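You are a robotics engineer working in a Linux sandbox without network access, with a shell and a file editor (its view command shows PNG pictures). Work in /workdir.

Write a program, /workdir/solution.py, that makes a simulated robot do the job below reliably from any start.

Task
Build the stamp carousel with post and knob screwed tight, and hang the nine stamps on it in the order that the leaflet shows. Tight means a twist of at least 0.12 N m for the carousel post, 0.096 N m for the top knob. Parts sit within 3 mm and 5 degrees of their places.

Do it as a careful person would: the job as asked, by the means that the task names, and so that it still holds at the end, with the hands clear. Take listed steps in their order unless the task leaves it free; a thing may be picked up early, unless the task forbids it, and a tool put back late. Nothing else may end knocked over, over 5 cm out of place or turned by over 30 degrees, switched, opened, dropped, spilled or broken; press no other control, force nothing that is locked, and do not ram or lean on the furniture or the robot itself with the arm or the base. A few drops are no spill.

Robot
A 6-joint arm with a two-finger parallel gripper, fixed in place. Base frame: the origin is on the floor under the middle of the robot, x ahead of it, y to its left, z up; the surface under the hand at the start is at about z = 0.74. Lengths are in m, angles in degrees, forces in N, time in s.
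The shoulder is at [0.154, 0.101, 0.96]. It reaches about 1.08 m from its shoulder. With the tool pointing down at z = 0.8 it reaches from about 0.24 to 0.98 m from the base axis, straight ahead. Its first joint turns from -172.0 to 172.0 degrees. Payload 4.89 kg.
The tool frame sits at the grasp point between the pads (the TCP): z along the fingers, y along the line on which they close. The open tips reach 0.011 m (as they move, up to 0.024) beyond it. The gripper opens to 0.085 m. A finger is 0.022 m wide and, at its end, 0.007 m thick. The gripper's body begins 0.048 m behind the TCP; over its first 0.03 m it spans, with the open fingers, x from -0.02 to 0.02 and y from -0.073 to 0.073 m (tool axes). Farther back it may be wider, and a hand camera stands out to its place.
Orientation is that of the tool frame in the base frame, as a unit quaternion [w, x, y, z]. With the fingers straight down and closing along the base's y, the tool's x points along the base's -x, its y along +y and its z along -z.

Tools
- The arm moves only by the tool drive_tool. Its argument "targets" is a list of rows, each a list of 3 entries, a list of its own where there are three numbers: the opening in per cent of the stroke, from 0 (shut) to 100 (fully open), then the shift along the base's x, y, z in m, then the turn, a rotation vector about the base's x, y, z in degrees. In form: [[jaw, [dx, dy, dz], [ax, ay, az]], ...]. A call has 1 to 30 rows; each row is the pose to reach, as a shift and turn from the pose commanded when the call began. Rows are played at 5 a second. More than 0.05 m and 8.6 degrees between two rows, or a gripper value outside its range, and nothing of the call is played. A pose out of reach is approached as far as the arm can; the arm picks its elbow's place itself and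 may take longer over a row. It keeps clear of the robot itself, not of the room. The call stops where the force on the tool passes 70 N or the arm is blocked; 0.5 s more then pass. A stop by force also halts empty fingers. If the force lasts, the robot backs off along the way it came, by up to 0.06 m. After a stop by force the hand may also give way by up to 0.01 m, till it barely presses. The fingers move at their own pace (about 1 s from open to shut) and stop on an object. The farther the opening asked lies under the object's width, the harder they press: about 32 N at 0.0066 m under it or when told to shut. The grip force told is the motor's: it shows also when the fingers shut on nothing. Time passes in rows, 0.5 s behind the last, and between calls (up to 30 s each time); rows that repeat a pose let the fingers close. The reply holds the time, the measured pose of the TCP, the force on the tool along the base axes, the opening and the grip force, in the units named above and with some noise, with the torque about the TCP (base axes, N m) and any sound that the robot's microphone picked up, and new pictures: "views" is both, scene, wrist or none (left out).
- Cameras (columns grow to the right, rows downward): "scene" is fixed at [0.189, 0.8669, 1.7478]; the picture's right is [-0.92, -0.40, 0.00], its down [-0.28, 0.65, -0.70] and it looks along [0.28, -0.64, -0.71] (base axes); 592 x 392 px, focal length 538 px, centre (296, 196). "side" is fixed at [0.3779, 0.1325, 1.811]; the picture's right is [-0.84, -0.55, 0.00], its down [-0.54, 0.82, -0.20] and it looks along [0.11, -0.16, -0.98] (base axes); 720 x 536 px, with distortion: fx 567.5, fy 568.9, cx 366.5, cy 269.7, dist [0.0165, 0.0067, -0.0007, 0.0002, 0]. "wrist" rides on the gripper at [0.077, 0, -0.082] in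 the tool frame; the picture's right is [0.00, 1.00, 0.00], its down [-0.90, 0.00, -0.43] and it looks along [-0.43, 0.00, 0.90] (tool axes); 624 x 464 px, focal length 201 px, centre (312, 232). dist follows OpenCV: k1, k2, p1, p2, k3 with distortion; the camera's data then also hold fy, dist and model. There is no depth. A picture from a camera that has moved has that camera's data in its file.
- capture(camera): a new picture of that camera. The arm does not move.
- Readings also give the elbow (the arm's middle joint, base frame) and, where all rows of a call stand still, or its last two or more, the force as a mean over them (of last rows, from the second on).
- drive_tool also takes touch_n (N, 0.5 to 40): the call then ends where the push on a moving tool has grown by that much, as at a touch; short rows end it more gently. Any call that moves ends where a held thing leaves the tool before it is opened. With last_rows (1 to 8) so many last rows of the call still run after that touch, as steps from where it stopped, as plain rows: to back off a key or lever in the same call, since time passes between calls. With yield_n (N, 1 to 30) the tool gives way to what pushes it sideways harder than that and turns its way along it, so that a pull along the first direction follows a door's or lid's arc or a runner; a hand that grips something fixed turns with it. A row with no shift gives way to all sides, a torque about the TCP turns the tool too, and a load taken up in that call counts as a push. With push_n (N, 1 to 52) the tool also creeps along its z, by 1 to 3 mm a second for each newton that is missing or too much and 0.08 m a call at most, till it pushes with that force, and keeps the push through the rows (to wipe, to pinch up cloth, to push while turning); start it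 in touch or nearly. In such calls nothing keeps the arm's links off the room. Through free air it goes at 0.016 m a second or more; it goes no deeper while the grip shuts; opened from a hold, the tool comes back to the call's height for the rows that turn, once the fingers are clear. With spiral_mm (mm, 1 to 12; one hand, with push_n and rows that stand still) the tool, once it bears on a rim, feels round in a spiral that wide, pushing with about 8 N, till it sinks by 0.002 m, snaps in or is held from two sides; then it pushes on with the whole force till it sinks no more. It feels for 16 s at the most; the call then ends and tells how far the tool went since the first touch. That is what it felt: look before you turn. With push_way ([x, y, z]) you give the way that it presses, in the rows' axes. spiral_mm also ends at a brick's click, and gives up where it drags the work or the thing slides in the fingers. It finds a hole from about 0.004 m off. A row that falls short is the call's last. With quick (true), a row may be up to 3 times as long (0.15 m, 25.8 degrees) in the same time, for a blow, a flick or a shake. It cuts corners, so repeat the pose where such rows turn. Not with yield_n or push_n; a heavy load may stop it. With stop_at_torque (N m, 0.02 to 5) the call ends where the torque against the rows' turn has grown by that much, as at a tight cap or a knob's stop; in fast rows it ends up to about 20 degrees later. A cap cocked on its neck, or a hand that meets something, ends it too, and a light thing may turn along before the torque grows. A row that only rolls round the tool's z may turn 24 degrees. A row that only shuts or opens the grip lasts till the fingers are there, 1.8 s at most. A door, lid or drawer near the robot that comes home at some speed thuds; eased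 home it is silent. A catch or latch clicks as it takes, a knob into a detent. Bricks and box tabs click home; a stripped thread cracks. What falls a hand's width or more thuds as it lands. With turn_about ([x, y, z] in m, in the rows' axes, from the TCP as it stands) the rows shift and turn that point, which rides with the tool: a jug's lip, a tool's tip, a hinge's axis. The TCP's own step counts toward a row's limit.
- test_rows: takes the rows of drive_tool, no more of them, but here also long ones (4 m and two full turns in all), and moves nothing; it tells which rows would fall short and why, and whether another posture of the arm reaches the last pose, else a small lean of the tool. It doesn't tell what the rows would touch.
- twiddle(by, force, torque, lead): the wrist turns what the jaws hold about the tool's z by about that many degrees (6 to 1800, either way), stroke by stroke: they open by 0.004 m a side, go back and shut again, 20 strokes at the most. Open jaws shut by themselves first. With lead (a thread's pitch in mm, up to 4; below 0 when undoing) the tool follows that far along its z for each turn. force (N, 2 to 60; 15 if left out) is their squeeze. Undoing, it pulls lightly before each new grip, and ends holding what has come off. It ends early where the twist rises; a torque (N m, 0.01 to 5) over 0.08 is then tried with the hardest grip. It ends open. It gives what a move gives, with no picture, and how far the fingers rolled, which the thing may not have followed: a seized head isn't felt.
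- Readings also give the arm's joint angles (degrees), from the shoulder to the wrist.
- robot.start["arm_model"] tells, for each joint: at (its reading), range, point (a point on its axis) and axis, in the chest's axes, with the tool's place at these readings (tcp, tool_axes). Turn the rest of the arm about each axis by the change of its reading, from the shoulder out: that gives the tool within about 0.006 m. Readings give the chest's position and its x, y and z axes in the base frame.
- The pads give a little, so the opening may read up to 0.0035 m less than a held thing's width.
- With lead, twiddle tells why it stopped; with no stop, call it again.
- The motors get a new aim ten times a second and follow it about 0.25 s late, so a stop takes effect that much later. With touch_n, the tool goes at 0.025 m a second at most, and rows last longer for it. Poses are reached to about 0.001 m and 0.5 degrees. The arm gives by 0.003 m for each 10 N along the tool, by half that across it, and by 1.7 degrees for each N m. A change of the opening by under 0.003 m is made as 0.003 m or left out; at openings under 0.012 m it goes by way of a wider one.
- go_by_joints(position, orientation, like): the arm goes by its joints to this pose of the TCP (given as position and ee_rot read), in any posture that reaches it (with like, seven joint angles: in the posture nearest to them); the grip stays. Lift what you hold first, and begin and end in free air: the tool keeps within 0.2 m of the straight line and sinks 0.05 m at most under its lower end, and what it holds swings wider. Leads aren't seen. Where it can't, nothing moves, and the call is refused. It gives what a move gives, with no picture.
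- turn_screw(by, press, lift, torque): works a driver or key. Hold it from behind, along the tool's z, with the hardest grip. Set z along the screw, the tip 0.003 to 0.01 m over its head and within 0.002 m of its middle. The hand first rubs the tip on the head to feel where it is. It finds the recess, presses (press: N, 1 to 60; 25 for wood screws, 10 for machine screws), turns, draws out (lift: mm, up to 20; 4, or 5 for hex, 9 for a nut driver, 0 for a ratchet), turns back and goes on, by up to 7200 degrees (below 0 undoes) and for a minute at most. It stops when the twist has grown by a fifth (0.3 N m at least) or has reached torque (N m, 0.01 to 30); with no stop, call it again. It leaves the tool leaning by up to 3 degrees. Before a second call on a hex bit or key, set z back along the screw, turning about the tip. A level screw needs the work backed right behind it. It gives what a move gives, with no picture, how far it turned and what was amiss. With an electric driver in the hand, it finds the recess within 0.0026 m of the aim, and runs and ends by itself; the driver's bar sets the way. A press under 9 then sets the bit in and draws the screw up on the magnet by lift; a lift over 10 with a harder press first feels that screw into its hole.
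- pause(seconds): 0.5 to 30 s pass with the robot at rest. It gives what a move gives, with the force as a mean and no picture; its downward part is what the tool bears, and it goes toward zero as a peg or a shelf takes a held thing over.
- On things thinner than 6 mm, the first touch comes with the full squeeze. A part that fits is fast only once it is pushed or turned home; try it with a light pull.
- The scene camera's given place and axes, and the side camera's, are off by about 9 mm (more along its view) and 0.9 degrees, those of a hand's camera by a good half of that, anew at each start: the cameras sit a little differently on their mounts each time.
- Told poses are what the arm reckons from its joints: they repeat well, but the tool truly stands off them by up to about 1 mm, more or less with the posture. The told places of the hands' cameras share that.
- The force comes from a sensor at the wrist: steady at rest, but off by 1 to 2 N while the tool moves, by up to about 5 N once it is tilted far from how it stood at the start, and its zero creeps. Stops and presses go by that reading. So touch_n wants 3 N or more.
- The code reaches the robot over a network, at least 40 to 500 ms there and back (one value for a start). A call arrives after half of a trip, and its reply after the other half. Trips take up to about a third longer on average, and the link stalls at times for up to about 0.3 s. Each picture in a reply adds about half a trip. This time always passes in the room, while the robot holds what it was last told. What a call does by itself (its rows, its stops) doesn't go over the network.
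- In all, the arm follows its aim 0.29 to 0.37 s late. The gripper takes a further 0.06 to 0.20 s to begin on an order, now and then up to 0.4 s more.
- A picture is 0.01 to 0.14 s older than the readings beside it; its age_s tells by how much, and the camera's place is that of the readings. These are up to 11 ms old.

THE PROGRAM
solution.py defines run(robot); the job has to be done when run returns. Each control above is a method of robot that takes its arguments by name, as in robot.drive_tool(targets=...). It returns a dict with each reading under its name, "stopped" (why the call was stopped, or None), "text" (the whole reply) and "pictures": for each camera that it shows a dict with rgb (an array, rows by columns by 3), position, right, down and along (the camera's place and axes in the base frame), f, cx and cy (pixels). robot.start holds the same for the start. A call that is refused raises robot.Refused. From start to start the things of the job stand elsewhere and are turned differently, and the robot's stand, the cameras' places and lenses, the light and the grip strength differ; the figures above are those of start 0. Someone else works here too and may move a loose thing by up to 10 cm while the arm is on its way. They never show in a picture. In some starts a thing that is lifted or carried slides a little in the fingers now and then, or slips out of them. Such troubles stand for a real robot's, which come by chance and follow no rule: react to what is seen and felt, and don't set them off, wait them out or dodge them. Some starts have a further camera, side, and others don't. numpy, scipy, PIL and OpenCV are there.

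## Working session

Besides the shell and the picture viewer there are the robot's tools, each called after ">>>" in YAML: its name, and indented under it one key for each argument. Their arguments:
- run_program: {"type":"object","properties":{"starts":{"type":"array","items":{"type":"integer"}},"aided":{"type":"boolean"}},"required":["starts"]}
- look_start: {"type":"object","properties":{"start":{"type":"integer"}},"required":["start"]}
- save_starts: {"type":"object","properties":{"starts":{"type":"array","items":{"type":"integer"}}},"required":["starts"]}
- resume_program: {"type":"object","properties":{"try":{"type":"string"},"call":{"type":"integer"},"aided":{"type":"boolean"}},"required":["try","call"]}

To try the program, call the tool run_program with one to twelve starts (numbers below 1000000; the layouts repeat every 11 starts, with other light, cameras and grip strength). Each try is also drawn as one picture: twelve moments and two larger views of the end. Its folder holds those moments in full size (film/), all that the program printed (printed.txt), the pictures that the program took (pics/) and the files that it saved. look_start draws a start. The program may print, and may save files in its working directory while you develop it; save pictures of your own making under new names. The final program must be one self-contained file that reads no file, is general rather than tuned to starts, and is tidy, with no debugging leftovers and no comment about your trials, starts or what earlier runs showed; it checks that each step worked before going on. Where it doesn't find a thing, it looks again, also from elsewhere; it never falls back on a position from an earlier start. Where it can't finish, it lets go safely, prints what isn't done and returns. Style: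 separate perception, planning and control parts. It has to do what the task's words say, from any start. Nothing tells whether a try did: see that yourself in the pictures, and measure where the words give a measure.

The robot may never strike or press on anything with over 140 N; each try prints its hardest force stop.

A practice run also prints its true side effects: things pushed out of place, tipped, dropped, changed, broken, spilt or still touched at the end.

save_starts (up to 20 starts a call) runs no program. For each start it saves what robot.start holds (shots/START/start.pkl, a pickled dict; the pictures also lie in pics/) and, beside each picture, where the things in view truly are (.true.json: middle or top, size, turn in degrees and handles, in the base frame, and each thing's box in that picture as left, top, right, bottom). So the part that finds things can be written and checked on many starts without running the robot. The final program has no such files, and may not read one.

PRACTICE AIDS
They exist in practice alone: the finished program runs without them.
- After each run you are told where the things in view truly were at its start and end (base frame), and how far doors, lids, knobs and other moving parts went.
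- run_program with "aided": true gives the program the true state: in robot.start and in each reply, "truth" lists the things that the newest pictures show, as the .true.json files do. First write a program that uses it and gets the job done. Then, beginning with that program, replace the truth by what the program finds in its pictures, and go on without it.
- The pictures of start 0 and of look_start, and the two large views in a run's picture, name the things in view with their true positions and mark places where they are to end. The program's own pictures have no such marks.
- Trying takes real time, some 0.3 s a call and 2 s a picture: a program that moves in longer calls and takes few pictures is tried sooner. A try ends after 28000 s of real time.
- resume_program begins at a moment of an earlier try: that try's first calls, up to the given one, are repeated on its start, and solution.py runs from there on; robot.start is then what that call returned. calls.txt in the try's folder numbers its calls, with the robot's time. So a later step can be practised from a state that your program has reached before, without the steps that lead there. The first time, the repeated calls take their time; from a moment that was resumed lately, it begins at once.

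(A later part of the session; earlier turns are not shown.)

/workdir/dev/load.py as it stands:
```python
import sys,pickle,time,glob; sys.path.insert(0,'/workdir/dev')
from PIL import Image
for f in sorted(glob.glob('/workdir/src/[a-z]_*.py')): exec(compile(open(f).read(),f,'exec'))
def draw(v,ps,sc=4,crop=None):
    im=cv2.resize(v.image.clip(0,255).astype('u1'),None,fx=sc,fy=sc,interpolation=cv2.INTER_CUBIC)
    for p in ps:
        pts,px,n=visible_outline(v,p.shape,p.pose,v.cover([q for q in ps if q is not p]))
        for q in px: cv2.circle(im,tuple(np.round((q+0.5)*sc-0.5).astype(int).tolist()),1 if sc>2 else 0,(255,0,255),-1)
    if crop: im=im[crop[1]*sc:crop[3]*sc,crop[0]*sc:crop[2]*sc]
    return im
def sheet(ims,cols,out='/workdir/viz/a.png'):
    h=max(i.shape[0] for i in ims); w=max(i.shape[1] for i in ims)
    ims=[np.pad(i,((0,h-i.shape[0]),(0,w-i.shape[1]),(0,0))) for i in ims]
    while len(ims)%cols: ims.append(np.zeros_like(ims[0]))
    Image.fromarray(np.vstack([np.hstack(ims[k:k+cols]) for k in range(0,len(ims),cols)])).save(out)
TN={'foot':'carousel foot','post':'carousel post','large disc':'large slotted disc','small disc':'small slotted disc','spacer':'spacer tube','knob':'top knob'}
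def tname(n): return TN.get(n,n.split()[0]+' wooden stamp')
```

```bash
cd /workdir && cat src/e_control.py && sed -n 1,290p src/f_job.py
```

```text
# ======================================================================================
# Control
# ======================================================================================

class Arm:
    """Moves the hand, keeps the latest readings and watches over what it holds."""

    ROWS_PER_CALL = 20

    def __init__(self, robot, sight):
        self.robot, self.sight, self.reply = robot, sight, robot.start
        self.opening = STROKE
        self.load = None
        self.bumped = False

    @property
    def tool(self):
        return tool_frame(self.reply)

    @property
    def hand(self):
        tool, joints = self.tool, self.reply["joint angles"]
        rough_yaw = joints[0] - joints[-1]
        yaw = rough_yaw + wrap(bearing(tool[:3, 1]) - 90 - rough_yaw)
        return np.array([*tool[:3, 3], yaw, np.degrees(np.arctan2(tool[:3, 2] @ heading(yaw), -tool[2, 2]))])

    @property
    def load_pose(self):
        return self.tool @ self.load.grip

    def _call(self, control, **arguments):
        try:
            self.reply = getattr(self.robot, control)(**arguments)
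        except self.robot.Refused as refusal:
            raise Trouble(f"the robot refused: {refusal}") from refusal
        stopped = self.reply["stopped"] or ("out of reach" if "out of reach" in self.reply["text"] else "")
        if self.load and ("left the tool" in stopped or self.reply["width"] < self.load.width - 6 * MM):
            self.load = None
            raise Trouble("it slipped out of the fingers")
        return stopped

    def _row(self, shift=(0, 0, 0), turn=(0, 0, 0)):
        return [float(100 * self.opening / STROKE), [float(v) for v in shift], [float(v) for v in turn]]

    def _play(self, hands, **options):
        """Plays the poses as rows. Returns why it was stopped, or an empty text."""
        for first in range(0, len(hands), self.ROWS_PER_CALL):
            tool, frames = self.tool, hand_frame(hands[first:first + self.ROWS_PER_CALL])
            turns = Rotation.from_matrix(frames[:, :3, :3] @ tool[:3, :3].T).as_rotvec(degrees=True)
            rows = [self._row(shift, turn) for shift, turn in zip(frames[:, :3, 3] - tool[:3, 3], turns)]
            stopped = self._call("drive_tool", targets=rows + rows[-1:], **options)
            if stopped:
                return stopped
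        return ""

    def move(self, waypoints, step=0.035):
        """Goes through free air, pausing at each corner so as not to cut it; by feel if the last move was stopped."""
        hands, here = [], self.hand
        for waypoint in waypoints:
            if waypoint is waypoints[-1] or np.any(np.abs(waypoint - here) > [MM, MM, MM, 0.5, 0.5]):
                hands += [*between([here, waypoint], step, 7.5), waypoint, waypoint]
                here = waypoint
        stopped = self._play(np.array(hands[:-1]), **({"touch_n": 15} if self.bumped else {}))
        self.bumped = bool(stopped) or length(self.hand[:3] - here[:3]) > 5 * MM
        if self.bumped:
            raise Trouble(f"the hand did not get to its goal: {stopped}")

    def trim(self, goal):
        """Sets the hand exactly on a pose that it is already close to."""
        for _ in range(3):
            if np.all(np.abs(goal - self.hand) < [0.25 * MM, 0.25 * MM, MM, 0.4, 0.25]):
                return
            self.move([goal], 0.02)

    def feel(self, goal, force=4.0, step=4 * MM):
        """Goes slowly to the goal or up to a touch. Returns whether it touched."""
        return bool(self._play(between([self.hand, goal], step, 3), touch_n=force))

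    def wriggle_down(self, width):
        """Feels round in a spiral, pressing lightly downwards, until the load sinks."""
        self._call("drive_tool", targets=[self._row()] * 3, push_n=6, push_way=[0, 0, -1], spiral_mm=width / MM)

    def set_opening(self, opening):
        """Opens or shuts the fingers in place. Returns the width between them."""
        self.load, self.opening = None, min(opening, STROKE)
        self._call("drive_tool", targets=[self._row()] * 3)
        return self.reply["width"]

    def look(self):
        self._call("drive_tool", targets=[self._row()], views="wrist")
        return View(self.reply, self.sight)

    def twiddle(self, angle, lead, torque):
        """Turns what is between the fingers clockwise, stroke by stroke. Returns why it stopped early, if it did."""
        self.load = None
        stopped = self._call("twiddle", by=angle, force=20, torque=torque, lead=lead)
        self.opening = self.reply["width"]
        return stopped

    def wrench(self, axis, angle, torque):
        """Turns clockwise about the vertical through a point, up to the torque."""
        rows = [self._row(turn=(0, 0, -turned)) for turned in np.linspace(0, angle, 31)[1:]]
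        pivot = (axis - self.hand[:3]) * [1, 1, 0]
        self._call("drive_tool", targets=rows, turn_about=pivot.tolist(), stop_at_torque=torque)

    def twist(self, axis):
        """The torque about the vertical through a point, as the wrist reads it."""
        return self.reply["wrist_torque"][2] + np.cross(self.hand[:3] - axis, self.reply["ft_force"])[2]

    def tighten(self, axis, angle):
        """Turns clockwise in small steps until the twist leaps at the thread's end. Returns the twist it held."""
        slack, twists = self.twist(axis), []
        for _ in range(int(angle / 2)):
            pivot = (axis - self.hand[:3]) * [1, 1, 0]
            rows = [self._row(turn=(0, 0, -turned)) for turned in (1, 2, 2, 2)]
            self._call("drive_tool", targets=rows, turn_about=pivot.tolist())
            twists.append(self.twist(axis) - slack)
            if len(twists) > 1 and twists[-1] > min(np.median(twists[:-1]) + 0.13, 0.36):
                break
        return np.convolve(twists, [0.5, 0.5], "valid").max()


# ======================================================================================
# The job
# ======================================================================================

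# From the leaflet: the stamps of each disc in the order of hanging, each with the number of its
# keyhole, counted anticlockwise from the one that faces the reader.
LOWER_STAMPS = {"blue": 4, "green": 3, "yellow": 2, "orange": 1, "red": 0}
UPPER_STAMPS = {"white": 3, "teal": 2, "purple": 1, "pink": 0}

# Heights over the board in the finished carousel.
STUD_TOP = 30 * MM
POST_SEAT = 22 * MM
POST_TOP = POST_SEAT + POST.height
LARGE_DISC_SEAT = POST_SEAT + 60 * MM
SPACER_SEAT = LARGE_DISC_SEAT + LARGE_DISC.height
SMALL_DISC_SEAT = SPACER_SEAT + SPACER.height
KNOB_SEAT = SMALL_DISC_SEAT + SMALL_DISC.height + 0.5 * MM
STAMP_HANG = 46.5 * MM

POST_LEAD, POST_THREAD = 1.25, 5 * MM
KNOB_LEAD, KNOB_THREAD = 1.0, 6.5 * MM
POST_TORQUE, KNOB_TORQUE = 0.15, 0.2
CLEAR_RADIUS = 0.115
LOOK_HEIGHT = 0.25
TRIES = 6
KEEP = "keep"


def is_small(shift):
    return shift is not None and length(shift[:2]) < 2.5 * MM and abs(shift[2]) < 3.5 * MM


class Job:
    """The steps of the leaflet, each checked and tried again where it fails."""

    def __init__(self, robot):
        self.sight = Sight(np.eye(4))
        self.arm = Arm(robot, self.sight)
        self.reach = Reach(robot.start)
        self.foot = Part("foot", FOOT, "black", loose=False)
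        self.post = Part("post", POST, "steel")
        self.large_disc = Part("large disc", LARGE_DISC, "white")
        self.small_disc = Part("small disc", SMALL_DISC, "white")
        self.spacer = Part("spacer", SPACER, "black")
        self.knob = Part("knob", KNOB, "black")
        self.stamps = {colour: Part(f"{colour} stamp", STAMP, colour) for colour in [*LOWER_STAMPS, *UPPER_STAMPS]}
        self.parts = [self.foot, self.large_disc, self.small_disc, *self.stamps.values(), self.spacer, self.knob, self.post]
        self.keyholes = {self.large_disc: LOWER_STAMPS, self.small_disc: UPPER_STAMPS}
        self.scene = self.planner = None
        self.steps = [(self.post, self.mount_post), (self.large_disc, self.mount_large_disc)]
        self.steps += [(self.stamps[colour], self.hang) for colour in LOWER_STAMPS]
        self.steps += [(self.spacer, self.mount_spacer), (self.small_disc, self.mount_small_disc), (self.knob, self.mount_knob)]
        self.steps += [(self.stamps[colour], self.hang) for colour in UPPER_STAMPS]
        self.done, self.tries = set(), dict.fromkeys(self.parts, 0)
        self.sightings = {}

    @property
    def axis(self):
        """Where the carousel's axis meets the board."""
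        return self.foot.pose[:3, 3]

    # ---- Getting to know the place ----

    def find_the_board(self):
        """Goes over the board until it sees all of it. Returns the view and the board."""
        high = TABLE_HEIGHT + 0.32
        view = View(self.arm.reply, self.sight)
        elsewhere = [(0.55, 0.0), (0.5, 0.35), (0.5, -0.35), (0.75, 0.0)]
        for _ in range(8):
            board = find_board(view)
            if board is None and not elsewhere:
                break
            spot = elsewhere.pop(0) if board is None else board[1].mean(0) - (0.03, 0)
            hand = self.arm.hand
            if board is not None and length(hand[:3] - (*spot, high)) < 0.04:
                return view, board
            self.arm.move([shifted(hand, max(high - hand[2], 0) * UP), np.array([*spot, high, 0, 0])], 0.045)
            view = self.arm.look()
        raise Trouble("the work board was not found")

    def look_from(self, stations):
        """Views from hand poses given about the carousel's foot, as far as they can be reached."""
        views = []
        for station in stations:
            hand = self.reach.within(shifted(np.array(station, float), self.axis))
            if self.planner.gap([hand, hand], self.arm.opening) > LEAST_GAP:
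                self.travel(hand, lowest=min(station[2], LOOK_HEIGHT))
                views.append(self.arm.look())
        return views

    def look_across(self, place):
        """A view of a place from above, with the camera on another side than now."""
        for yaw in sorted(self.arm.hand[3] + np.array([-90, 90]), key=abs):
            views = self.look_from([(*(place - self.axis)[:2], LOOK_HEIGHT + 0.01, yaw, 0)])
            if views:
                return views
        return []

    def survey(self):
        """Calibrates the camera on board and foot, then finds all parts."""
        overview, (colour, corners) = self.find_the_board()
        self.sight.palette = Palette(colour)
        bench = Bench(corners, TABLE_HEIGHT + BOARD_THICKNESS)
        places = bench.places(6 * MM, bench.centre, 0.35)
        self.foot.pose, rating = search([(overview, overview.cover())], self.foot, [], places)
        if rating < Scene.FOUND:
            raise Trouble("the carousel's foot was not found")
        self.planner = Planner(self.reach, bench, self.parts)
        around = self.look_from([(0, -0.26, 0.27, 0, 0), (0.04, -0.03, 0.26, 0, 28),
                                 (0, 0.26, 0.27, 0, 0), (-0.03, 0, 0.26, 0, -25)])
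        turning = self.look_from([(0, 0, 0.23, yaw, 0) for yaw in (120, 30, -60, -150)])
        views, edges = [overview, *around, *turning], bench.edges()
        height, support = calibrate(self.sight, views, [self.foot, *edges], bench.height, [6 * MM] * 3 + [0.7] * 3)
        if support < 0.4:
            raise Trouble("the camera could not be calibrated")
        # Turning about the tool's own axis is free of the arm's errors, so it has the last word.
        calibrate(self.sight, turning, [self.foot, *edges], height, [2 * MM, 2 * MM, 1e-6, 0.3, 0.3, 1e-3])
        bench = Bench(corners_of(edges), height)
        bench.survey(views)
        self.scene, self.planner = Scene(bench, self.parts), Planner(self.reach, bench, self.parts)
        self.scene.review(views)
        if self.scene.lost():
            self.look_round(views)
        if self.post.pose is not None and lean_of(self.post.pose) < 30:
            self.parts.append(Part("peg", PEG, "wood", self.post.pose.copy(), loose=False))

    def look_round(self, views=()):
        """Looks over the whole table, and again from other sides while a part is missing. Returns all views."""
        under_disc = [(*-0.17 * heading(yaw)[:2], 0.17, yaw, 30) for yaw in (-100, 0, 100) if not self.large_disc.loose]
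        for stations in ([(0, -0.25, 0.28, 0, 0), (0, 0.25, 0.28, 0, 0)], under_disc,
                         [(0.02, 0.12, 0.27, 90, 0), (0.02, -0.12, 0.27, -90, 0)],
                         [(0.05, -0.3, 0.25, -150, 0), (-0.14, 0, 0.25, 0, 15), (0.05, 0.3, 0.25, 130, 0)]):
            views = [*views, *self.look_from(stations)]
            self.scene.review(views)
            if not self.scene.lost():
                break
        return views

    def look_over(self):
        """Looks at the carousel from four sides: where it stands, how it is turned and what hangs on it."""
        yaws = np.array([135, 45, -45, -135]) * (1 if self.arm.hand[3] > 0 else -1)
        views = self.look_from([(*-0.07 * heading(yaw)[:2], LOOK_HEIGHT + 0.01, yaw, 0) for yaw in yaws])
        self.scene.follow_carousel(views)
        self.follow_discs(views)
        for stamp in self.stamps.values():
            if not stamp.loose:
                shift = self.misplacement(views, stamp)
                if not is_small(shift):
                    self.reopen(stamp, shift)
        for disc in self.keyholes:
            most = 1.6 * MM if self.tries[disc] < TRIES - 2 else 3 * MM
            if len(self.hung_on(disc)) == disc.shape.slots and self.is_turned(disc, most):
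                self.done.discard(disc)
        return views

    def follow_discs(self, views):
        for disc in self.keyholes:
            if not disc.loose:
                self.scene.follow_turn(views, disc, self.hung_on(disc))

    def turn_of(self, disc):
        return wrap(bearing(disc.pose[:3, 0]) - self.scene.bench.front)

    def is_turned(self, disc, most):
        """Whether a disc's keyholes stand farther than that from their places."""
        return abs(np.radians(self.turn_of(disc))) * disc.shape.slot_radius > most

    def hung_on(self, disc):
        return [self.stamps[colour] for colour in self.keyholes[disc] if not self.stamps[colour].loose]

    def misplacement(self, views, part):
        """How far a mounted part is seen from its place, up the post or along its slot; None if it is not seen."""
        way = unit((part.middle - self.axis) * [1, 1, 0]) + 0.3 * UP if part.shape is STAMP else UP
        shift, rating = self.scene.measure(views, part, np.outer([0, 4, 8, 12], way) * MM)
        return shift if rating > 0.8 else None

    def reopen(self, part, shift):
        """Notes that a part has to be mounted again, and where it is if that is known."""
        part.pose, part.loose = None if shift is None else frame(shift) @ part.pose, True
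        self.done.discard(part)

    # ---- Taking and setting down ----

    def travel(self, goal, opening=None, lowest=0.0):
        load = self.arm.load
        widest = load.width if load else max(opening or 0, self.arm.opening)
        waypoints = self.planner.route(self.arm.hand, goal, widest, load, lowest)
        if opening is not None:
            self.arm.opening = opening
        self.arm.move(waypoints, 0.03 if load else 0.045)

    def approach(self, part, choose):
        """Brings the hand before a part and looks, until the part is where the grasp expects it.

        choose() gives the grasp for the part's pose as it is then known, and what is to follow.
        """
        views, sure = self.sightings.pop(part, []), False
        for _ in range(8):
            if part.pose is None:
                self.look_round()
            if part.pose is None:
                raise Trouble("it was not found")
            grasp, sequel = choose()
            hover = drawn_back(grasp.hand, self.axis[2])
            if sure and np.all(np.abs(hover - self.arm.hand) < [0.015, 0.015, 0.015, 16, 6]):
                self.arm.opening = grasp.opening
                self.arm.trim(hover)
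                return grasp, sequel
            self.travel(hover, grasp.opening)
            view, believed, missing = self.arm.look(), part.pose, self.scene.lost()
            self.scene.review([view], part.middle, skip=part)
            views = [view] if self.scene.shows([view], part) is False else views + [view]
            sure = self.scene.follow(part, views)
            if not sure:
                part.pose = believed if part.pose is None else part.pose
                views = [view, *self.look_across(part.middle)]
                self.scene.follow(part, views)
            if any(other not in missing for other in self.scene.lost()):
                self.look_round()
                sure = False
        raise Trouble("it could not be made out for sure")

    def take(self, grasp):
        arm, load = self.arm, grasp.load
        hover = arm.hand
        if arm.feel(grasp.hand, 5.0, 5 * MM):
            if length(arm.hand[:3] - grasp.hand[:3]) > 6 * MM:
                arm.move([hover], 0.02)
                raise Trouble("the fingers met something on the way")
            arm.move([shifted(arm.hand, 2.5 * MM * UP)])
        grip, width = invert(arm.tool) @ load.part.pose, arm.set_opening(0)
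        if not (width > 6 * MM if load.rough else -4.5 * MM < width - load.width < 3 * MM):
            arm.set_opening(grasp.opening)
            arm.move([hover], 0.02)
            raise Trouble("the fingers did not close on it")
        arm.load = replace(load, grip=grip, width=width) if load.rough else replace(load, grip=centred(grip, grasp.height))
        self.reopen(load.part, None)

    def check_grip(self):
        """Looks how the load lies in the fingers now. Returns the view."""
        load, view = self.arm.load, self.arm.look()
        grip, support = fit_grip(view, load.part, load.grip)
        if support < (0.62 if load.part.shape is KNOB else 0.4):
            load.rough = True
            raise Trouble("it does not lie in the fingers as it should")
        load.grip = grip
        return view

    def let_go(self):
        """Opens the fingers, draws back and looks at what it left."""
        arm = self.arm
        arm.set_opening((arm.load.width if arm.load else arm.reply["width"] - 8 * MM) + RELEASE)
        arm.move([drawn_back(arm.hand, self.axis[2])], 0.02)
        return arm.look()

    def set_down(self, lean):
        """Sets the load down in the open at that lean, or with None as it is held."""
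        arm, load = self.arm, self.arm.load
        plan = self.planner.set_down(load, arm.hand, lean)
        if plan is None:
            raise Trouble("there is no room to set it down")
        spot, placed = plan
        self.travel(shifted(placed, CARRY_HEIGHT * UP))
        if lean is not None:
            self.check_grip()
            placed = resting(load, spot, placed[3], pitch_for(load.grip, lean))
            arm.move([shifted(placed, CARRY_HEIGHT * UP)], 0.02)
        if arm.feel(shifted(placed, 0.015 * UP), 4.0, 5 * MM):
            arm.move([shifted(placed, CARRY_HEIGHT * UP)], 0.02)
            self.scene.review([arm.look()], spot, skip=load.part)
            raise Trouble("something lies where it was to be set down")
        arm.feel(shifted(placed, -10 * MM * UP), 3.5, 2.5 * MM)
        load.part.pose = hand_frame(placed) @ load.grip
        self.scene.follow(load.part, [self.let_go()])

    def restage(self, part):
        """Moves a part into the open, and stands it up or brings it nearer to that."""
        grasp, lean = self.approach(part, lambda: self.planner.restaging(part, self.arm.hand))
        self.take(grasp)
        self.set_down(lean)

    def fetch(self, part, pitch=0, then_yaw=0):
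        """Takes a part as mounting needs it, standing it up or moving it first where it must."""
        def choose():
            if lean_of(part.pose) < 30:
                for grasp in self.planner.grasps(part, [pitch], [self.arm.hand[3]] * 2 + [then_yaw])[:1]:
                    return grasp, KEEP
            return self.planner.restaging(part, self.arm.hand)
```

```bash
cd /workdir && sed -n 290,600p src/f_job.py
```

```text
            return self.planner.restaging(part, self.arm.hand)

        for _ in range(6):
            grasp, lean = self.approach(part, choose)
            self.take(grasp)
            if lean == KEEP:
                return
            self.set_down(lean)
        raise Trouble("it could not be stood up")

    def clear_away(self, in_the_way):
        """Moves the loose parts that are in the way into the open."""
        for _ in range(len(self.parts)):
            blockers = [part for part in self.parts if part.loose and part.pose is not None and in_the_way(part)]
            if not blockers:
                return
            self.restage(min(blockers, key=lambda part: length(part.middle - self.arm.hand[:3])))

    # ---- Mounting ----

    def fixed_parts(self):
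        return [part for part in self.parts if not part.loose]

    def slip_on(self, entry, seat):
        """Lowers the load over the stud or rod, whose top is at `entry`, until it rests at `seat`."""
        arm, load, shape = self.arm, self.arm.load, self.arm.load.part.shape

        def hands(height, yaws):
            return holding(load.grip, self.axis + height * UP, yaws)

        def lined_up(near_yaw):
            if not isinstance(shape, Disc):
                return near_yaw
            spin = bearing((hand_frame(hands(0, [near_yaw])[0]) @ load.grip)[:3, 0])
            return near_yaw + wrap(self.scene.bench.front - spin, shape.slot_pitch)

        for _ in range(3):
            yaws = np.unique([round(lined_up(yaw), 1) for yaw in YAWS])
            ways = list(zip(hands(entry + 0.018, yaws), hands(seat, yaws)))
            gaps = [self.planner.delivery_gap(way, load, self.fixed_parts()) for way in ways]
            above, _ = best_of(ways, gaps, (np.abs(yaws - arm.hand[3]) + np.abs(yaws)) / 120)
            self.travel(above)
            view = self.check_grip()
            if shape is not POST or not self.scene.follow_carousel([view], least=2 * MM):
                break
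        yaw = lined_up(above[3])
        start, seated = hands(entry + 0.010, [yaw])[0], hands(seat, [yaw])[0]
        if self.planner.gap([start, seated], load.width, load, self.fixed_parts()) < 0:
            raise Trouble("it has shifted too far in the fingers")
        arm.trim(start)
        for width in (2 * MM, 3 * MM, 4 * MM, None):
            seated = hands(seat, [yaw])[0]
            if not arm.feel(shifted(arm.hand, (seated[2] - 6 * MM - arm.hand[2]) * UP)):
                raise Trouble("it finds no seat")
            if arm.hand[2] > seated[2] + 1.8 * MM:
                self.check_grip()
            if arm.load_pose[2, 3] < self.axis[2] + seat + 1.8 * MM:
                return
            if width:
                arm.wriggle_down(width)
        raise Trouble("it does not go down")

    def leave_at(self, part, pose):
        """Lets a mounted part go and checks that it sits at that pose."""
        part.pose, part.loose = pose, False
        views = [self.let_go()]
        self.follow_discs(views)
        if is_small(self.misplacement(views, part)):
            return
        views = self.look_over()
        if not part.loose:
            shift = self.misplacement(views, part)
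            if is_small(shift):
                return
            self.reopen(part, shift)
        raise Trouble("it is not seen in its place")

    def seat(self, height):
        return frame(self.axis + height * UP, self.scene.bench.front)

    def screw_on(self, part, entry, seat, thread, lead, torque):
        """Sets a part on its thread and turns it until that gets hard, with the hand true over the axis."""
        arm, (height, bite, width) = self.arm, part.shape.grips[0]

        def over_axis(yaw):
            return np.array([*(self.axis + (seat + height - bite + finger_tip(width)) * UP), yaw, 0])

        if part.loose:
            self.fetch(part)
            self.slip_on(entry, seat + thread)
            arm.wrench(self.axis, 45, torque)
            part.pose, part.loose = self.seat(seat), False
            arm.set_opening(width + 12 * MM)
        else:
            self.travel(drawn_back(over_axis(0), self.axis[2]), width + 12 * MM)
        for _ in range(8):
            arm.trim(over_axis(0))
            stop = arm.twiddle(540, lead, torque)
            if stop:
                break
        self.let_go()
        if "nothing" in stop:
            self.reopen(part, None)
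        if "twist" not in stop and "too hard" not in stop:
            raise Trouble(f"its thread does not draw tight: {stop}")

    def check_screwed_down(self, part):
        shift = self.misplacement(self.look_over(), part)
        if shift is not None and shift[2] > 3 * MM:
            raise Trouble("it is not screwed right down")

    def mount_post(self, post):
        self.clear_away(lambda part: part is not post and room(part, self.axis[None] + ring(0.03, 0.04)) < 0.02)
        self.screw_on(post, STUD_TOP, POST_SEAT, POST_THREAD, POST_LEAD, POST_TORQUE)
        self.tighten_post()
        self.check_screwed_down(post)

    def tighten_post(self):
        """The thin rod slips in the fingers, so the last turn is made on the thick sleeve."""
        arm, point, swing = self.arm, self.axis + (POST_SEAT + 0.051) * UP, 24.0

        def on_sleeve(yaw):
            hand = np.array([*point, yaw, 38.0])
            return shifted(hand, -12 * MM * hand_frame(hand)[:3, 2])

        ways = [[drawn_back(on_sleeve(yaw), self.axis[2]), on_sleeve(yaw), on_sleeve(yaw - swing),
                 drawn_back(on_sleeve(yaw - swing), self.axis[2])] for yaw in YAWS]
        gaps = [self.planner.gap(way, 0.04, near=[self.post]) for way in ways]
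        hover, start, _, _ = best_of(ways, gaps, np.abs(YAWS - swing / 2) / 60)
        self.travel(hover, 0.04)
        arm.trim(hover)
        tight = False
        for _ in range(3):
            if tight or arm.feel(start, 5.0, 5 * MM):
                break
            tight = arm.set_opening(0) > 18 * MM and arm.tighten(point, swing) > POST_TORQUE
            arm.set_opening(0.04)
        arm.move([drawn_back(arm.hand, self.axis[2])], 0.02)
        if not tight:
            raise Trouble("it is not tight")

    def mount_large_disc(self, disc):
        def under_the_disc(part):
            radii = length((apply(part.pose, part.shape.skin) - self.axis)[:, :2])
            return not isinstance(part.shape, Disc) and radii.min() < CLEAR_RADIUS

        self.clear_away(under_the_disc)
        self.fetch(disc, pitch=-32, then_yaw=-90)
        self.slip_on(POST_TOP, LARGE_DISC_SEAT)
        self.leave_at(disc, self.seat(LARGE_DISC_SEAT))

    def mount_spacer(self, spacer):
        self.fetch(spacer)
        self.slip_on(POST_TOP, SPACER_SEAT)
        self.leave_at(spacer, self.seat(SPACER_SEAT))

    def mount_small_disc(self, disc):
        self.fetch(disc)
        self.slip_on(POST_TOP, SMALL_DISC_SEAT)
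        self.leave_at(disc, self.seat(SMALL_DISC_SEAT))

    def mount_knob(self, knob):
        self.screw_on(knob, POST_TOP, KNOB_SEAT, KNOB_THREAD, KNOB_LEAD, KNOB_TORQUE)
        self.check_screwed_down(knob)

    def disc_of(self, stamp):
        return self.large_disc if stamp.colour in LOWER_STAMPS else self.small_disc

    def keyhole(self, stamp):
        """Where a stamp's bottom is when it hangs, and the way out of its keyhole."""
        disc = self.disc_of(stamp)
        outwards = heading(bearing(disc.pose[:3, 0]) + self.keyholes[disc][stamp.colour] * disc.shape.slot_pitch)
        return disc.pose[:3, 3] + disc.shape.slot_radius * outwards + (Disc.PLATE - STAMP_HANG) * UP, outwards

    def pitch_over(self, disc):
        """The pitch at which the hand gets at the heads of a disc's stamps."""
        return 30 if disc is self.large_disc and not self.small_disc.loose else 0

    def hang(self, stamp):
        """Slides a stamp's neck in through its slot and lowers its head into the keyhole."""
        arm, disc = self.arm, self.disc_of(stamp)
        seat, outwards = self.keyhole(stamp)
        raised = seat + 11.5 * MM * UP - 0.5 * MM * outwards
        outside = raised + 0.039 * outwards
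        lane = np.linspace(outside, raised, 5)
        facing = bearing(outwards) - 180
        self.clear_away(lambda part: part is not stamp and room(part, lane, STAMP.radius) < 8 * MM)
        self.fetch(stamp, self.pitch_over(disc), wrap(facing))
        load = arm.load
        yaws = facing + np.add.outer([-360, -180, 0, 180, 360], [-20, -10, 0, 10, 20]).ravel()
        ways = list(zip(*(holding(load.grip, spot, yaws) for spot in (outside, raised, seat))))
        gaps = [self.planner.delivery_gap(way, load, self.fixed_parts()) for way in ways]
        costs = np.abs(wrap(yaws - facing, 180)) / 15 + np.abs(yaws - arm.hand[3]) / 180
        yaw = best_of(yaws, gaps, costs)
        self.travel(holding(load.grip, outside, [yaw])[0])
        self.check_grip()
        before, inside, seated = (holding(load.grip, spot, [yaw])[0] for spot in (outside, raised, seat))
        if self.planner.gap([before, inside, seated], load.width, load, self.fixed_parts()) < 2 * MM:
            raise Trouble("it has shifted too far in the fingers")
        arm.trim(before)
        if arm.feel(inside, 4.0, 3 * MM) and length(arm.hand[:3] - inside[:3]) > 2 * MM:
            arm.move([before], 0.01)
            raise Trouble("it does not go into its slot")
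        arm.feel(shifted(seated, -2 * MM * UP), 3.0, 2 * MM)
        if self.is_turned(disc, 1.2 * MM):
            self.turn_back(disc, seat)
        self.leave_at(stamp, frame(self.keyhole(stamp)[0]))

    def turn_back(self, disc, seat):
        """Draws a disc that has turned back, by the stamp that the hand holds at that seat in it."""
        start, turn = self.arm.hand, self.turn_of(disc)
        for angle in np.linspace(0, -turn, 2 + int(abs(turn) / 8))[1:]:
            if self.arm.feel(shifted(start, apply(about(self.axis, angle), seat[None])[0] - seat), 4.0, 2 * MM):
                break
        reached = seat + self.arm.hand[:3] - start[:3]
        motion = about(self.axis, bearing(reached - self.axis) - bearing(seat - self.axis))
        for part in [disc, *self.hung_on(disc)]:
            part.pose = motion @ part.pose

    def true_up(self, disc):
        """Takes hold of one of the stamps that hang in a disc, to turn the disc back."""
        pitch = self.pitch_over(disc)
        grasps = [grasp for stamp in self.hung_on(disc) for grasp in self.planner.grasps(stamp, [pitch, 1.4 * pitch], [0])[:1]]
        if not grasps:
            raise Trouble("it has turned, and there is no room to turn it back")
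        grasp = min(grasps, key=lambda grasp: abs(grasp.hand[3]))
        stamp, hover = grasp.load.part, drawn_back(grasp.hand, self.axis[2])
        self.travel(hover, grasp.opening)
        self.arm.trim(hover)
        self.take(replace(grasp, hand=shifted(grasp.hand, 2 * MM * UP)))
        self.turn_back(disc, self.keyhole(stamp)[0])
        self.leave_at(stamp, frame(self.keyhole(stamp)[0]))
        self.done.add(stamp)

    # ---- The whole ----

    def free_the_hand(self):
        """Sets down what the hand holds: upright if it can, else as it is held, else on what is right below."""
        arm = self.arm
        for lean in (0, None, None):
            if arm.load and (lean is None or not arm.load.rough):
                with reporting("While setting down"):
                    self.set_down(lean)
        if arm.load:
            with reporting("While lowering"):
                arm.feel(shifted(arm.hand, (self.axis[2] + 0.025 - arm.hand[2]) * UP))
        if arm.load or arm.reply["width"] < 0.03:
            arm.set_opening(max(arm.reply["width"] + RELEASE, 0.04))

    def recover(self, part):
        """Frees the hand and takes stock after a part's step has failed."""
        self.scene.upset = True
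        self.free_the_hand()
        with reporting("While looking round"):
            views = self.look_over()
            if part.loose and part.pose is not None:
                views += self.look_across(part.middle)
                self.scene.follow(part, views, np.inf)
            self.sightings = {part: self.look_round(views)}

    def next_step(self):
        """The first step that is still to be done; a part of the stack that is missing ends the work."""
        for part, step in self.steps:
            if part not in self.done and self.tries[part] < TRIES:
                return part, self.true_up if part in self.keyholes and self.hung_on(part) else step
            if part not in self.done and part.loose and part.shape is not STAMP:
                break
        return None

    def build(self):
        while self.next_step():
            part, step = self.next_step()
            self.tries[part] += 1
            try:
                step(part)
                self.done.add(part)
            except Trouble as trouble:
                print(f"{part.name}: {trouble}.")
                self.recover(part)
            if not self.next_step():
                self.look_over()

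    def withdraw(self):
        if self.scene:
            self.free_the_hand()
            self.travel(np.array([*(self.axis + (-0.15, 0, 0.3)), 0, 0]), lowest=LOOK_HEIGHT)


def run(robot):
    job = Job(robot)
    for stage in ((job.survey, job.build), (job.withdraw,)):
        with reporting("Stopped"):
            for action in stage:
                action()
    left = [part.name for part, _ in job.steps if part not in job.done]
    print(f"Not done: {', '.join(left)}." if left else "The carousel is built and all nine stamps hang on it.")
```

```bash
cd /workdir && cat dev/replay.py dev/debug.py dev/chk.py dev/build.sh dev/inject.py
```

```text
exec(open('/workdir/dev/load.py').read())
import os,json
class Run:
    def __init__(s,name):
        s.dir=glob.glob(f'/workdir/runs/{name}*')[0] if not os.path.isdir(f'/workdir/runs/{name}') else f'/workdir/runs/{name}'
        s.log,mount,col,bench,s.start=pickle.load(open(s.dir+'/log.pkl','rb'))
        s.files=sorted((f for f in glob.glob(s.dir+'/pics/*wrist*') if f.endswith(('.png','.jpg'))),key=lambda f:int(os.path.basename(f).split('_')[0]))
        s.files=s.files[len(s.files)-len(s.log):]
        class R: start=s.start; Refused=Exception
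        j=s.job=Job(R); j.sight.mount=mount; j.sight.palette=Palette(col)
        if bench:
            b=Bench.__new__(Bench); b.front=180.0; b.__dict__.update(bench); s.bench=b
            s.at(len(s.log))
            j.scene=Scene(b,j.parts); j.planner=Planner(j.reach,b,j.parts)
        s.P={p.name.replace(' stamp',''):p for p in j.parts}
    def view(s,p):
        q=dict(s.log[p-1][0]); q['pictures']={'wrist':dict(q['pictures']['wrist'],rgb=np.array(Image.open(s.files[p-1]).convert('RGB')))}
        return View(q,s.job.sight)
    def truth(s,p): return {t['name']:t for t in s.log[p-1][0].get('truth',[])}
    def at(s,p):
        j=s.job; q,parts,load=s.log[p-1]; j.arm.reply=q
        for name,pose,loose in parts:
            if name not in [x.name for x in j.parts]: j.parts.append(Part('peg',PEG,'wood'))
            x=[x for x in j.parts if x.name==name][0]; x.pose=None if pose is None else pose.copy(); x.loose=loose
        j.arm.load=None
        if load:
            x=[x for x in j.parts if x.name==load[0]][0]; j.arm.load=Load(x,load[1].copy(),x.shape.grips[0,2])
        return j
    def err(s,p,part,pose):
        t=s.truth(p).get(tname(part.name))
        if pose is None: return 'None'
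        m=pose[:3,3]+pose[:3,2]*part.shape.height/2
        return f"{m.round(4).tolist()} lean {lean_of(pose):.0f}"+(f" ERR {((m-t['centre'])*1e3).round(1).tolist()} tilt {t['tilt']}" if t else '')


# ---- dev instrumentation ----
import pickle, traceback, time as _time
_LOG=[]; _S={}
_TN={'foot':'carousel foot','post':'carousel post','large disc':'large slotted disc','small disc':'small slotted disc','spacer':'spacer tube','knob':'top knob'}
_LF=open('log.txt','w')
def _p(*a):
    j=_S.get('job'); print('%6.1f c%d p%d'%(j.arm.reply['t'] if j else 0,_S.get('n',0),_S.get('pic',0)),*a,file=_LF,flush=True)
def _truth(name):
    t=_S.get('truth',{}).get(_TN.get(name,name.split()[0]+' wooden stamp')); return t
def _err(part,pose):
    t=_truth(part.name)
    if pose is None: return 'None'+(f" true {t['centre']} {t['tilt']}" if t else '')
    m=pose[:3,3]+pose[:3,2]*part.shape.height/2
    return f"{m.round(4).tolist()} lean {lean_of(pose):.1f}"+(f" spin {wrap(bearing(pose[:3,0])-180,part.shape.slot_pitch):.1f}" if isinstance(part.shape,Disc) else '')+(f" ERR {((m-t['centre'])*1e3).round(1).tolist()} tilt {t['tilt']} yaw {t['yaw']}" if t else '')
def _wrap(cls,name,after=None,before=None):
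    f=cls[name] if isinstance(cls,dict) else getattr(cls,name)
    def g(*a,**k):
        b=before(*a,**k) if before else None
        t0=_time.process_time(); r=f(*a,**k); dt=_time.process_time()-t0
        if after: after(r,*a,**k)
        if dt>8 and name in('route','restaging','grasps','find'): _p('slow',name,round(dt,1))
        return r
    if isinstance(cls,dict): cls[name]=g
    else: setattr(cls,name,g)
_call0=Arm._call
def _call(self,control,**k):
    old=self.reply; held=self.load.part.name if self.load else None
    try: return _call0(self,control,**k)
    finally:
        r=self.reply; _S['n']=_S.get('n',0)+1
        if r is not old:
            if r.get('pictures'):
                _S['pic']=_S.get('pic',0)+1
                _S['truth']={t['name']:t for t in r.get('truth',[])}
                q={a:b for a,b in r.items() if a not in('pictures','text')}; q['pictures']={'wrist':{a:b for a,b in r['pictures']['wrist'].items() if a!='rgb'}}
                j=_S['job']; _LOG.append((q,[(p.name,None if p.pose is None else p.pose.copy(),p.loose) for p in j.parts],self.load and (self.load.part.name,self.load.grip.copy())))
            extra=[l for l in r['text'].split('\n') if any(w in l for w in('sound','thud','click','crack','heard'))]
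            if r['stopped'] or control=='twiddle' or extra or 'spiral_mm' in k: _p('  ',control,held,r['position'],r['ft_force'],r['width'],(r['stopped'] or '')[:60],r.get('fingers rolled',''),extra,r['text'].split('\n')[-1][:200] if 'spiral_mm' in k else '')
Arm._call=_call
_wrap(Scene,'_search',lambda r,*a:_S.update(best='%.2f'%r[1]))
_wrap(Scene,'find',lambda r,s,part,v,*a:(r is not None or not a) and _p(' find',part.name,len(v),_S['best'],_err(part,r)))
def _grip(r,v,part,e):
    d=r[0]; th=lambda g:np.degrees(np.arctan2(g[0,2],g[2,2])); h=part.shape.grips[0,0]; pt=lambda g:g[:3,3]+h*g[:3,2]
    _p(' grip',part.name,'%.2f'%r[1],'d',((pt(d)-pt(e))*1e3).round(1).tolist(),'th %.1f'%wrap(th(d)-th(e)),'w',v.opening,_err(part,v.tool@d))
_wrap(globals(),'fit_grip',_grip)
_wrap(globals(),'calibrate',lambda r,s,*a:_p('calibrate',np.round(r,4),(s.mount[:3,3]*1e3).round(2),Rotation.from_matrix(s.mount[:3,:3]).as_rotvec(degrees=True).round(2),_err(a[1][0],a[1][0].pose)))
_wrap(Scene,'measure',lambda r,s,v,part,st:_p(' measure',part.name,len(v),'%.2f'%r[1],(r[0]*1e3).round(1).tolist(),_err(part,part.pose)))
_wrap(Scene,'follow_carousel',lambda r,s,v,**k:_p(' carousel',len(v),r,_err(s.parts[0],s.parts[0].pose)))
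_wrap(Scene,'follow',lambda r,s,part,v,*a:_p(' follow',part.name,len(v),r,_S.get('best'),_err(part,part.pose)))
_wrap(Scene,'follow_turn',lambda r,s,v,d,st:_p(' turn',d.name,len(st),'%.1f'%wrap(bearing(d.pose[:3,0])-180),_truth(d.name) and 'true %.0f'%wrap(_truth(d.name)['yaw']+90,d.shape.slot_pitch)))
_wrap(Job,'take',lambda r,s,g:_p(' took',g.load.part.name,g.hand.round(3).tolist(),'ROUGH'*g.load.rough,'off',((s.arm.hand-g.hand)[:3]*1e3).round(1).tolist(),s.arm.reply['width'],s.arm.reply['ft_force']))
_wrap(Job,'set_down',before=lambda s,lean:_p(' set_down',s.arm.load.part.name,lean))
for _n in('mount_post','mount_large_disc','mount_small_disc','mount_spacer','mount_knob','hang','true_up'): _wrap(Job,_n,before=lambda s,part:_p('==',part.name))
_wrap(Job,'recover',before=lambda s,part:_p('RECOVER',traceback.format_exc().strip().split('\n')[-1],[f.name for f in traceback.extract_tb(__import__('sys').exc_info()[2]) if f.name!='g'][1:]))
_wrap(Job,'look_round',before=lambda s,*a:_p('LOOK_ROUND',[p.name for p in s.scene.lost()]))
_wrap(Job,'slip_on',lambda r,s,e,seat,**k:_p(' seated',((s.arm.load_pose[:3,3]-s.axis-seat*UP)*1e3).round(1).tolist(),s.arm.hand.round(3).tolist()))
_wrap(Arm,'tighten',lambda r,s,*a:_p(' tighten %.2f'%r,s.hand.round(3).tolist()))
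_wrap(Arm,'twist',lambda r,s,*a:_p('  twist %.3f yaw %.1f'%(r,s.hand[3])))
for _n in('route','restaging','grasps'): _wrap(Planner,_n)
_wrap(Job,'__init__',lambda r,s,robot:_S.update(job=s))
_run0=run
def run(robot):
    try: _run0(robot)
    except Exception:
        _p(traceback.format_exc()); print(traceback.format_exc()[-700:])
    finally:
        j=_S['job']; _p('END')
        pickle.dump((_LOG,j.sight.mount,j.sight.palette and j.sight.palette.board_colour,j.scene and j.scene.bench.__dict__,{k:v for k,v in robot.start.items() if k!='pictures'}),open('log.pkl','wb'))
import sys,glob,pickle,numpy as np,re
LOW={'blue':108,'green':36,'yellow':324,'orange':252,'red':180}; UPP={'white':90,'teal':0,'purple':270,'pink':180}
for d in sorted(glob.glob(f'/workdir/runs/{sys.argv[1]}_start*'),key=lambda d:int(d.split('start')[-1])):
    log,*_=pickle.load(open(d+'/log.pkl','rb')); T={}
    for q,*_ in log: T.update({x['name']:x for x in q.get('truth',[])})
    txt=open(d+'/log.txt').read()
    rec=[re.sub(r'.*Trouble: ','',l)[:50] for l in txt.split('\n') if 'RECOVER' in l]
    s=''
    if T:
        f=np.array(T['carousel foot']['centre'])*[1,1,0]; e={}
        for n,z in (('carousel post',.857),('large slotted disc',.838),('spacer tube',.883),('small slotted disc',.928),('top knob',.952)): e[n]=np.linalg.norm(T[n]['centre']-f-[0,0,z])
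        for D,r,z in ((LOW,.07,.819),(UPP,.046,.909)):
            for c,a in D.items(): e[c]=np.linalg.norm(T[c+' wooden stamp']['centre']-f-[r*np.cos(np.radians(a)),r*np.sin(np.radians(a)),z])
        w=max(e,key=e.get); s=f"worst {w} {e[w]*1e3:.1f} foot {T['carousel foot']['yaw']} discs {T['large slotted disc']['yaw']} {T['small slotted disc']['yaw']}"
    print(d.split('/')[-1],'t %.0f'%log[-1][0]['t'],s,'trueup',txt.count('== large disc')+txt.count('== small disc')-2,rec)
#!/bin/sh
cd /workdir; cat src/[a-z]_*.py > solution.py
[ "$1" = final ] || cat dev/debug.py >> solution.py
[ -n "$2" ] && cat "$2" >> solution.py
python3 -m py_compile solution.py && wc -l solution.py

# ---- dev only: rehearsal of drops ----
_play0=Arm._play; _I={'seen':set(),'last':None}
def _play(self,hands,**o):
    if 'rng' not in _I: _I['rng']=np.random.default_rng(int(abs(np.sum(self.robot.start['pictures']['wrist']['rgb'].astype(np.int64))))%100000)
    load=self.load; rng=_I['rng']
    if load and not o and load is not _I['last'] and len(hands)>6:
        _I['last']=load
        if load.part.name not in _I['seen'] and rng.random()<(0.28 if load.part.shape is STAMP else 0.5):
            _I['seen'].add(load.part.name)
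            k=int(rng.integers(2,min(len(hands)-2,16))); tool=self.tool; fr=hand_frame(hands[:k+2])
            turns=Rotation.from_matrix(fr[:,:3,:3]@tool[:3,:3].T).as_rotvec(degrees=True)
            rows=[self._row(s,t) for s,t in zip(fr[:,:3,3]-tool[:3,3],turns)]
            for r in rows[k:]: r[0]=100*(load.width+0.008)/STROKE
            self.load=None; self._call('drive_tool',targets=rows); self.set_opening(0)
            _p('INJECTED DROP',load.part.name,self.hand.round(3).tolist())
            raise Trouble('it slipped out of the fingers')
    return _play0(self,hands,**o)
Arm._play=_play
```

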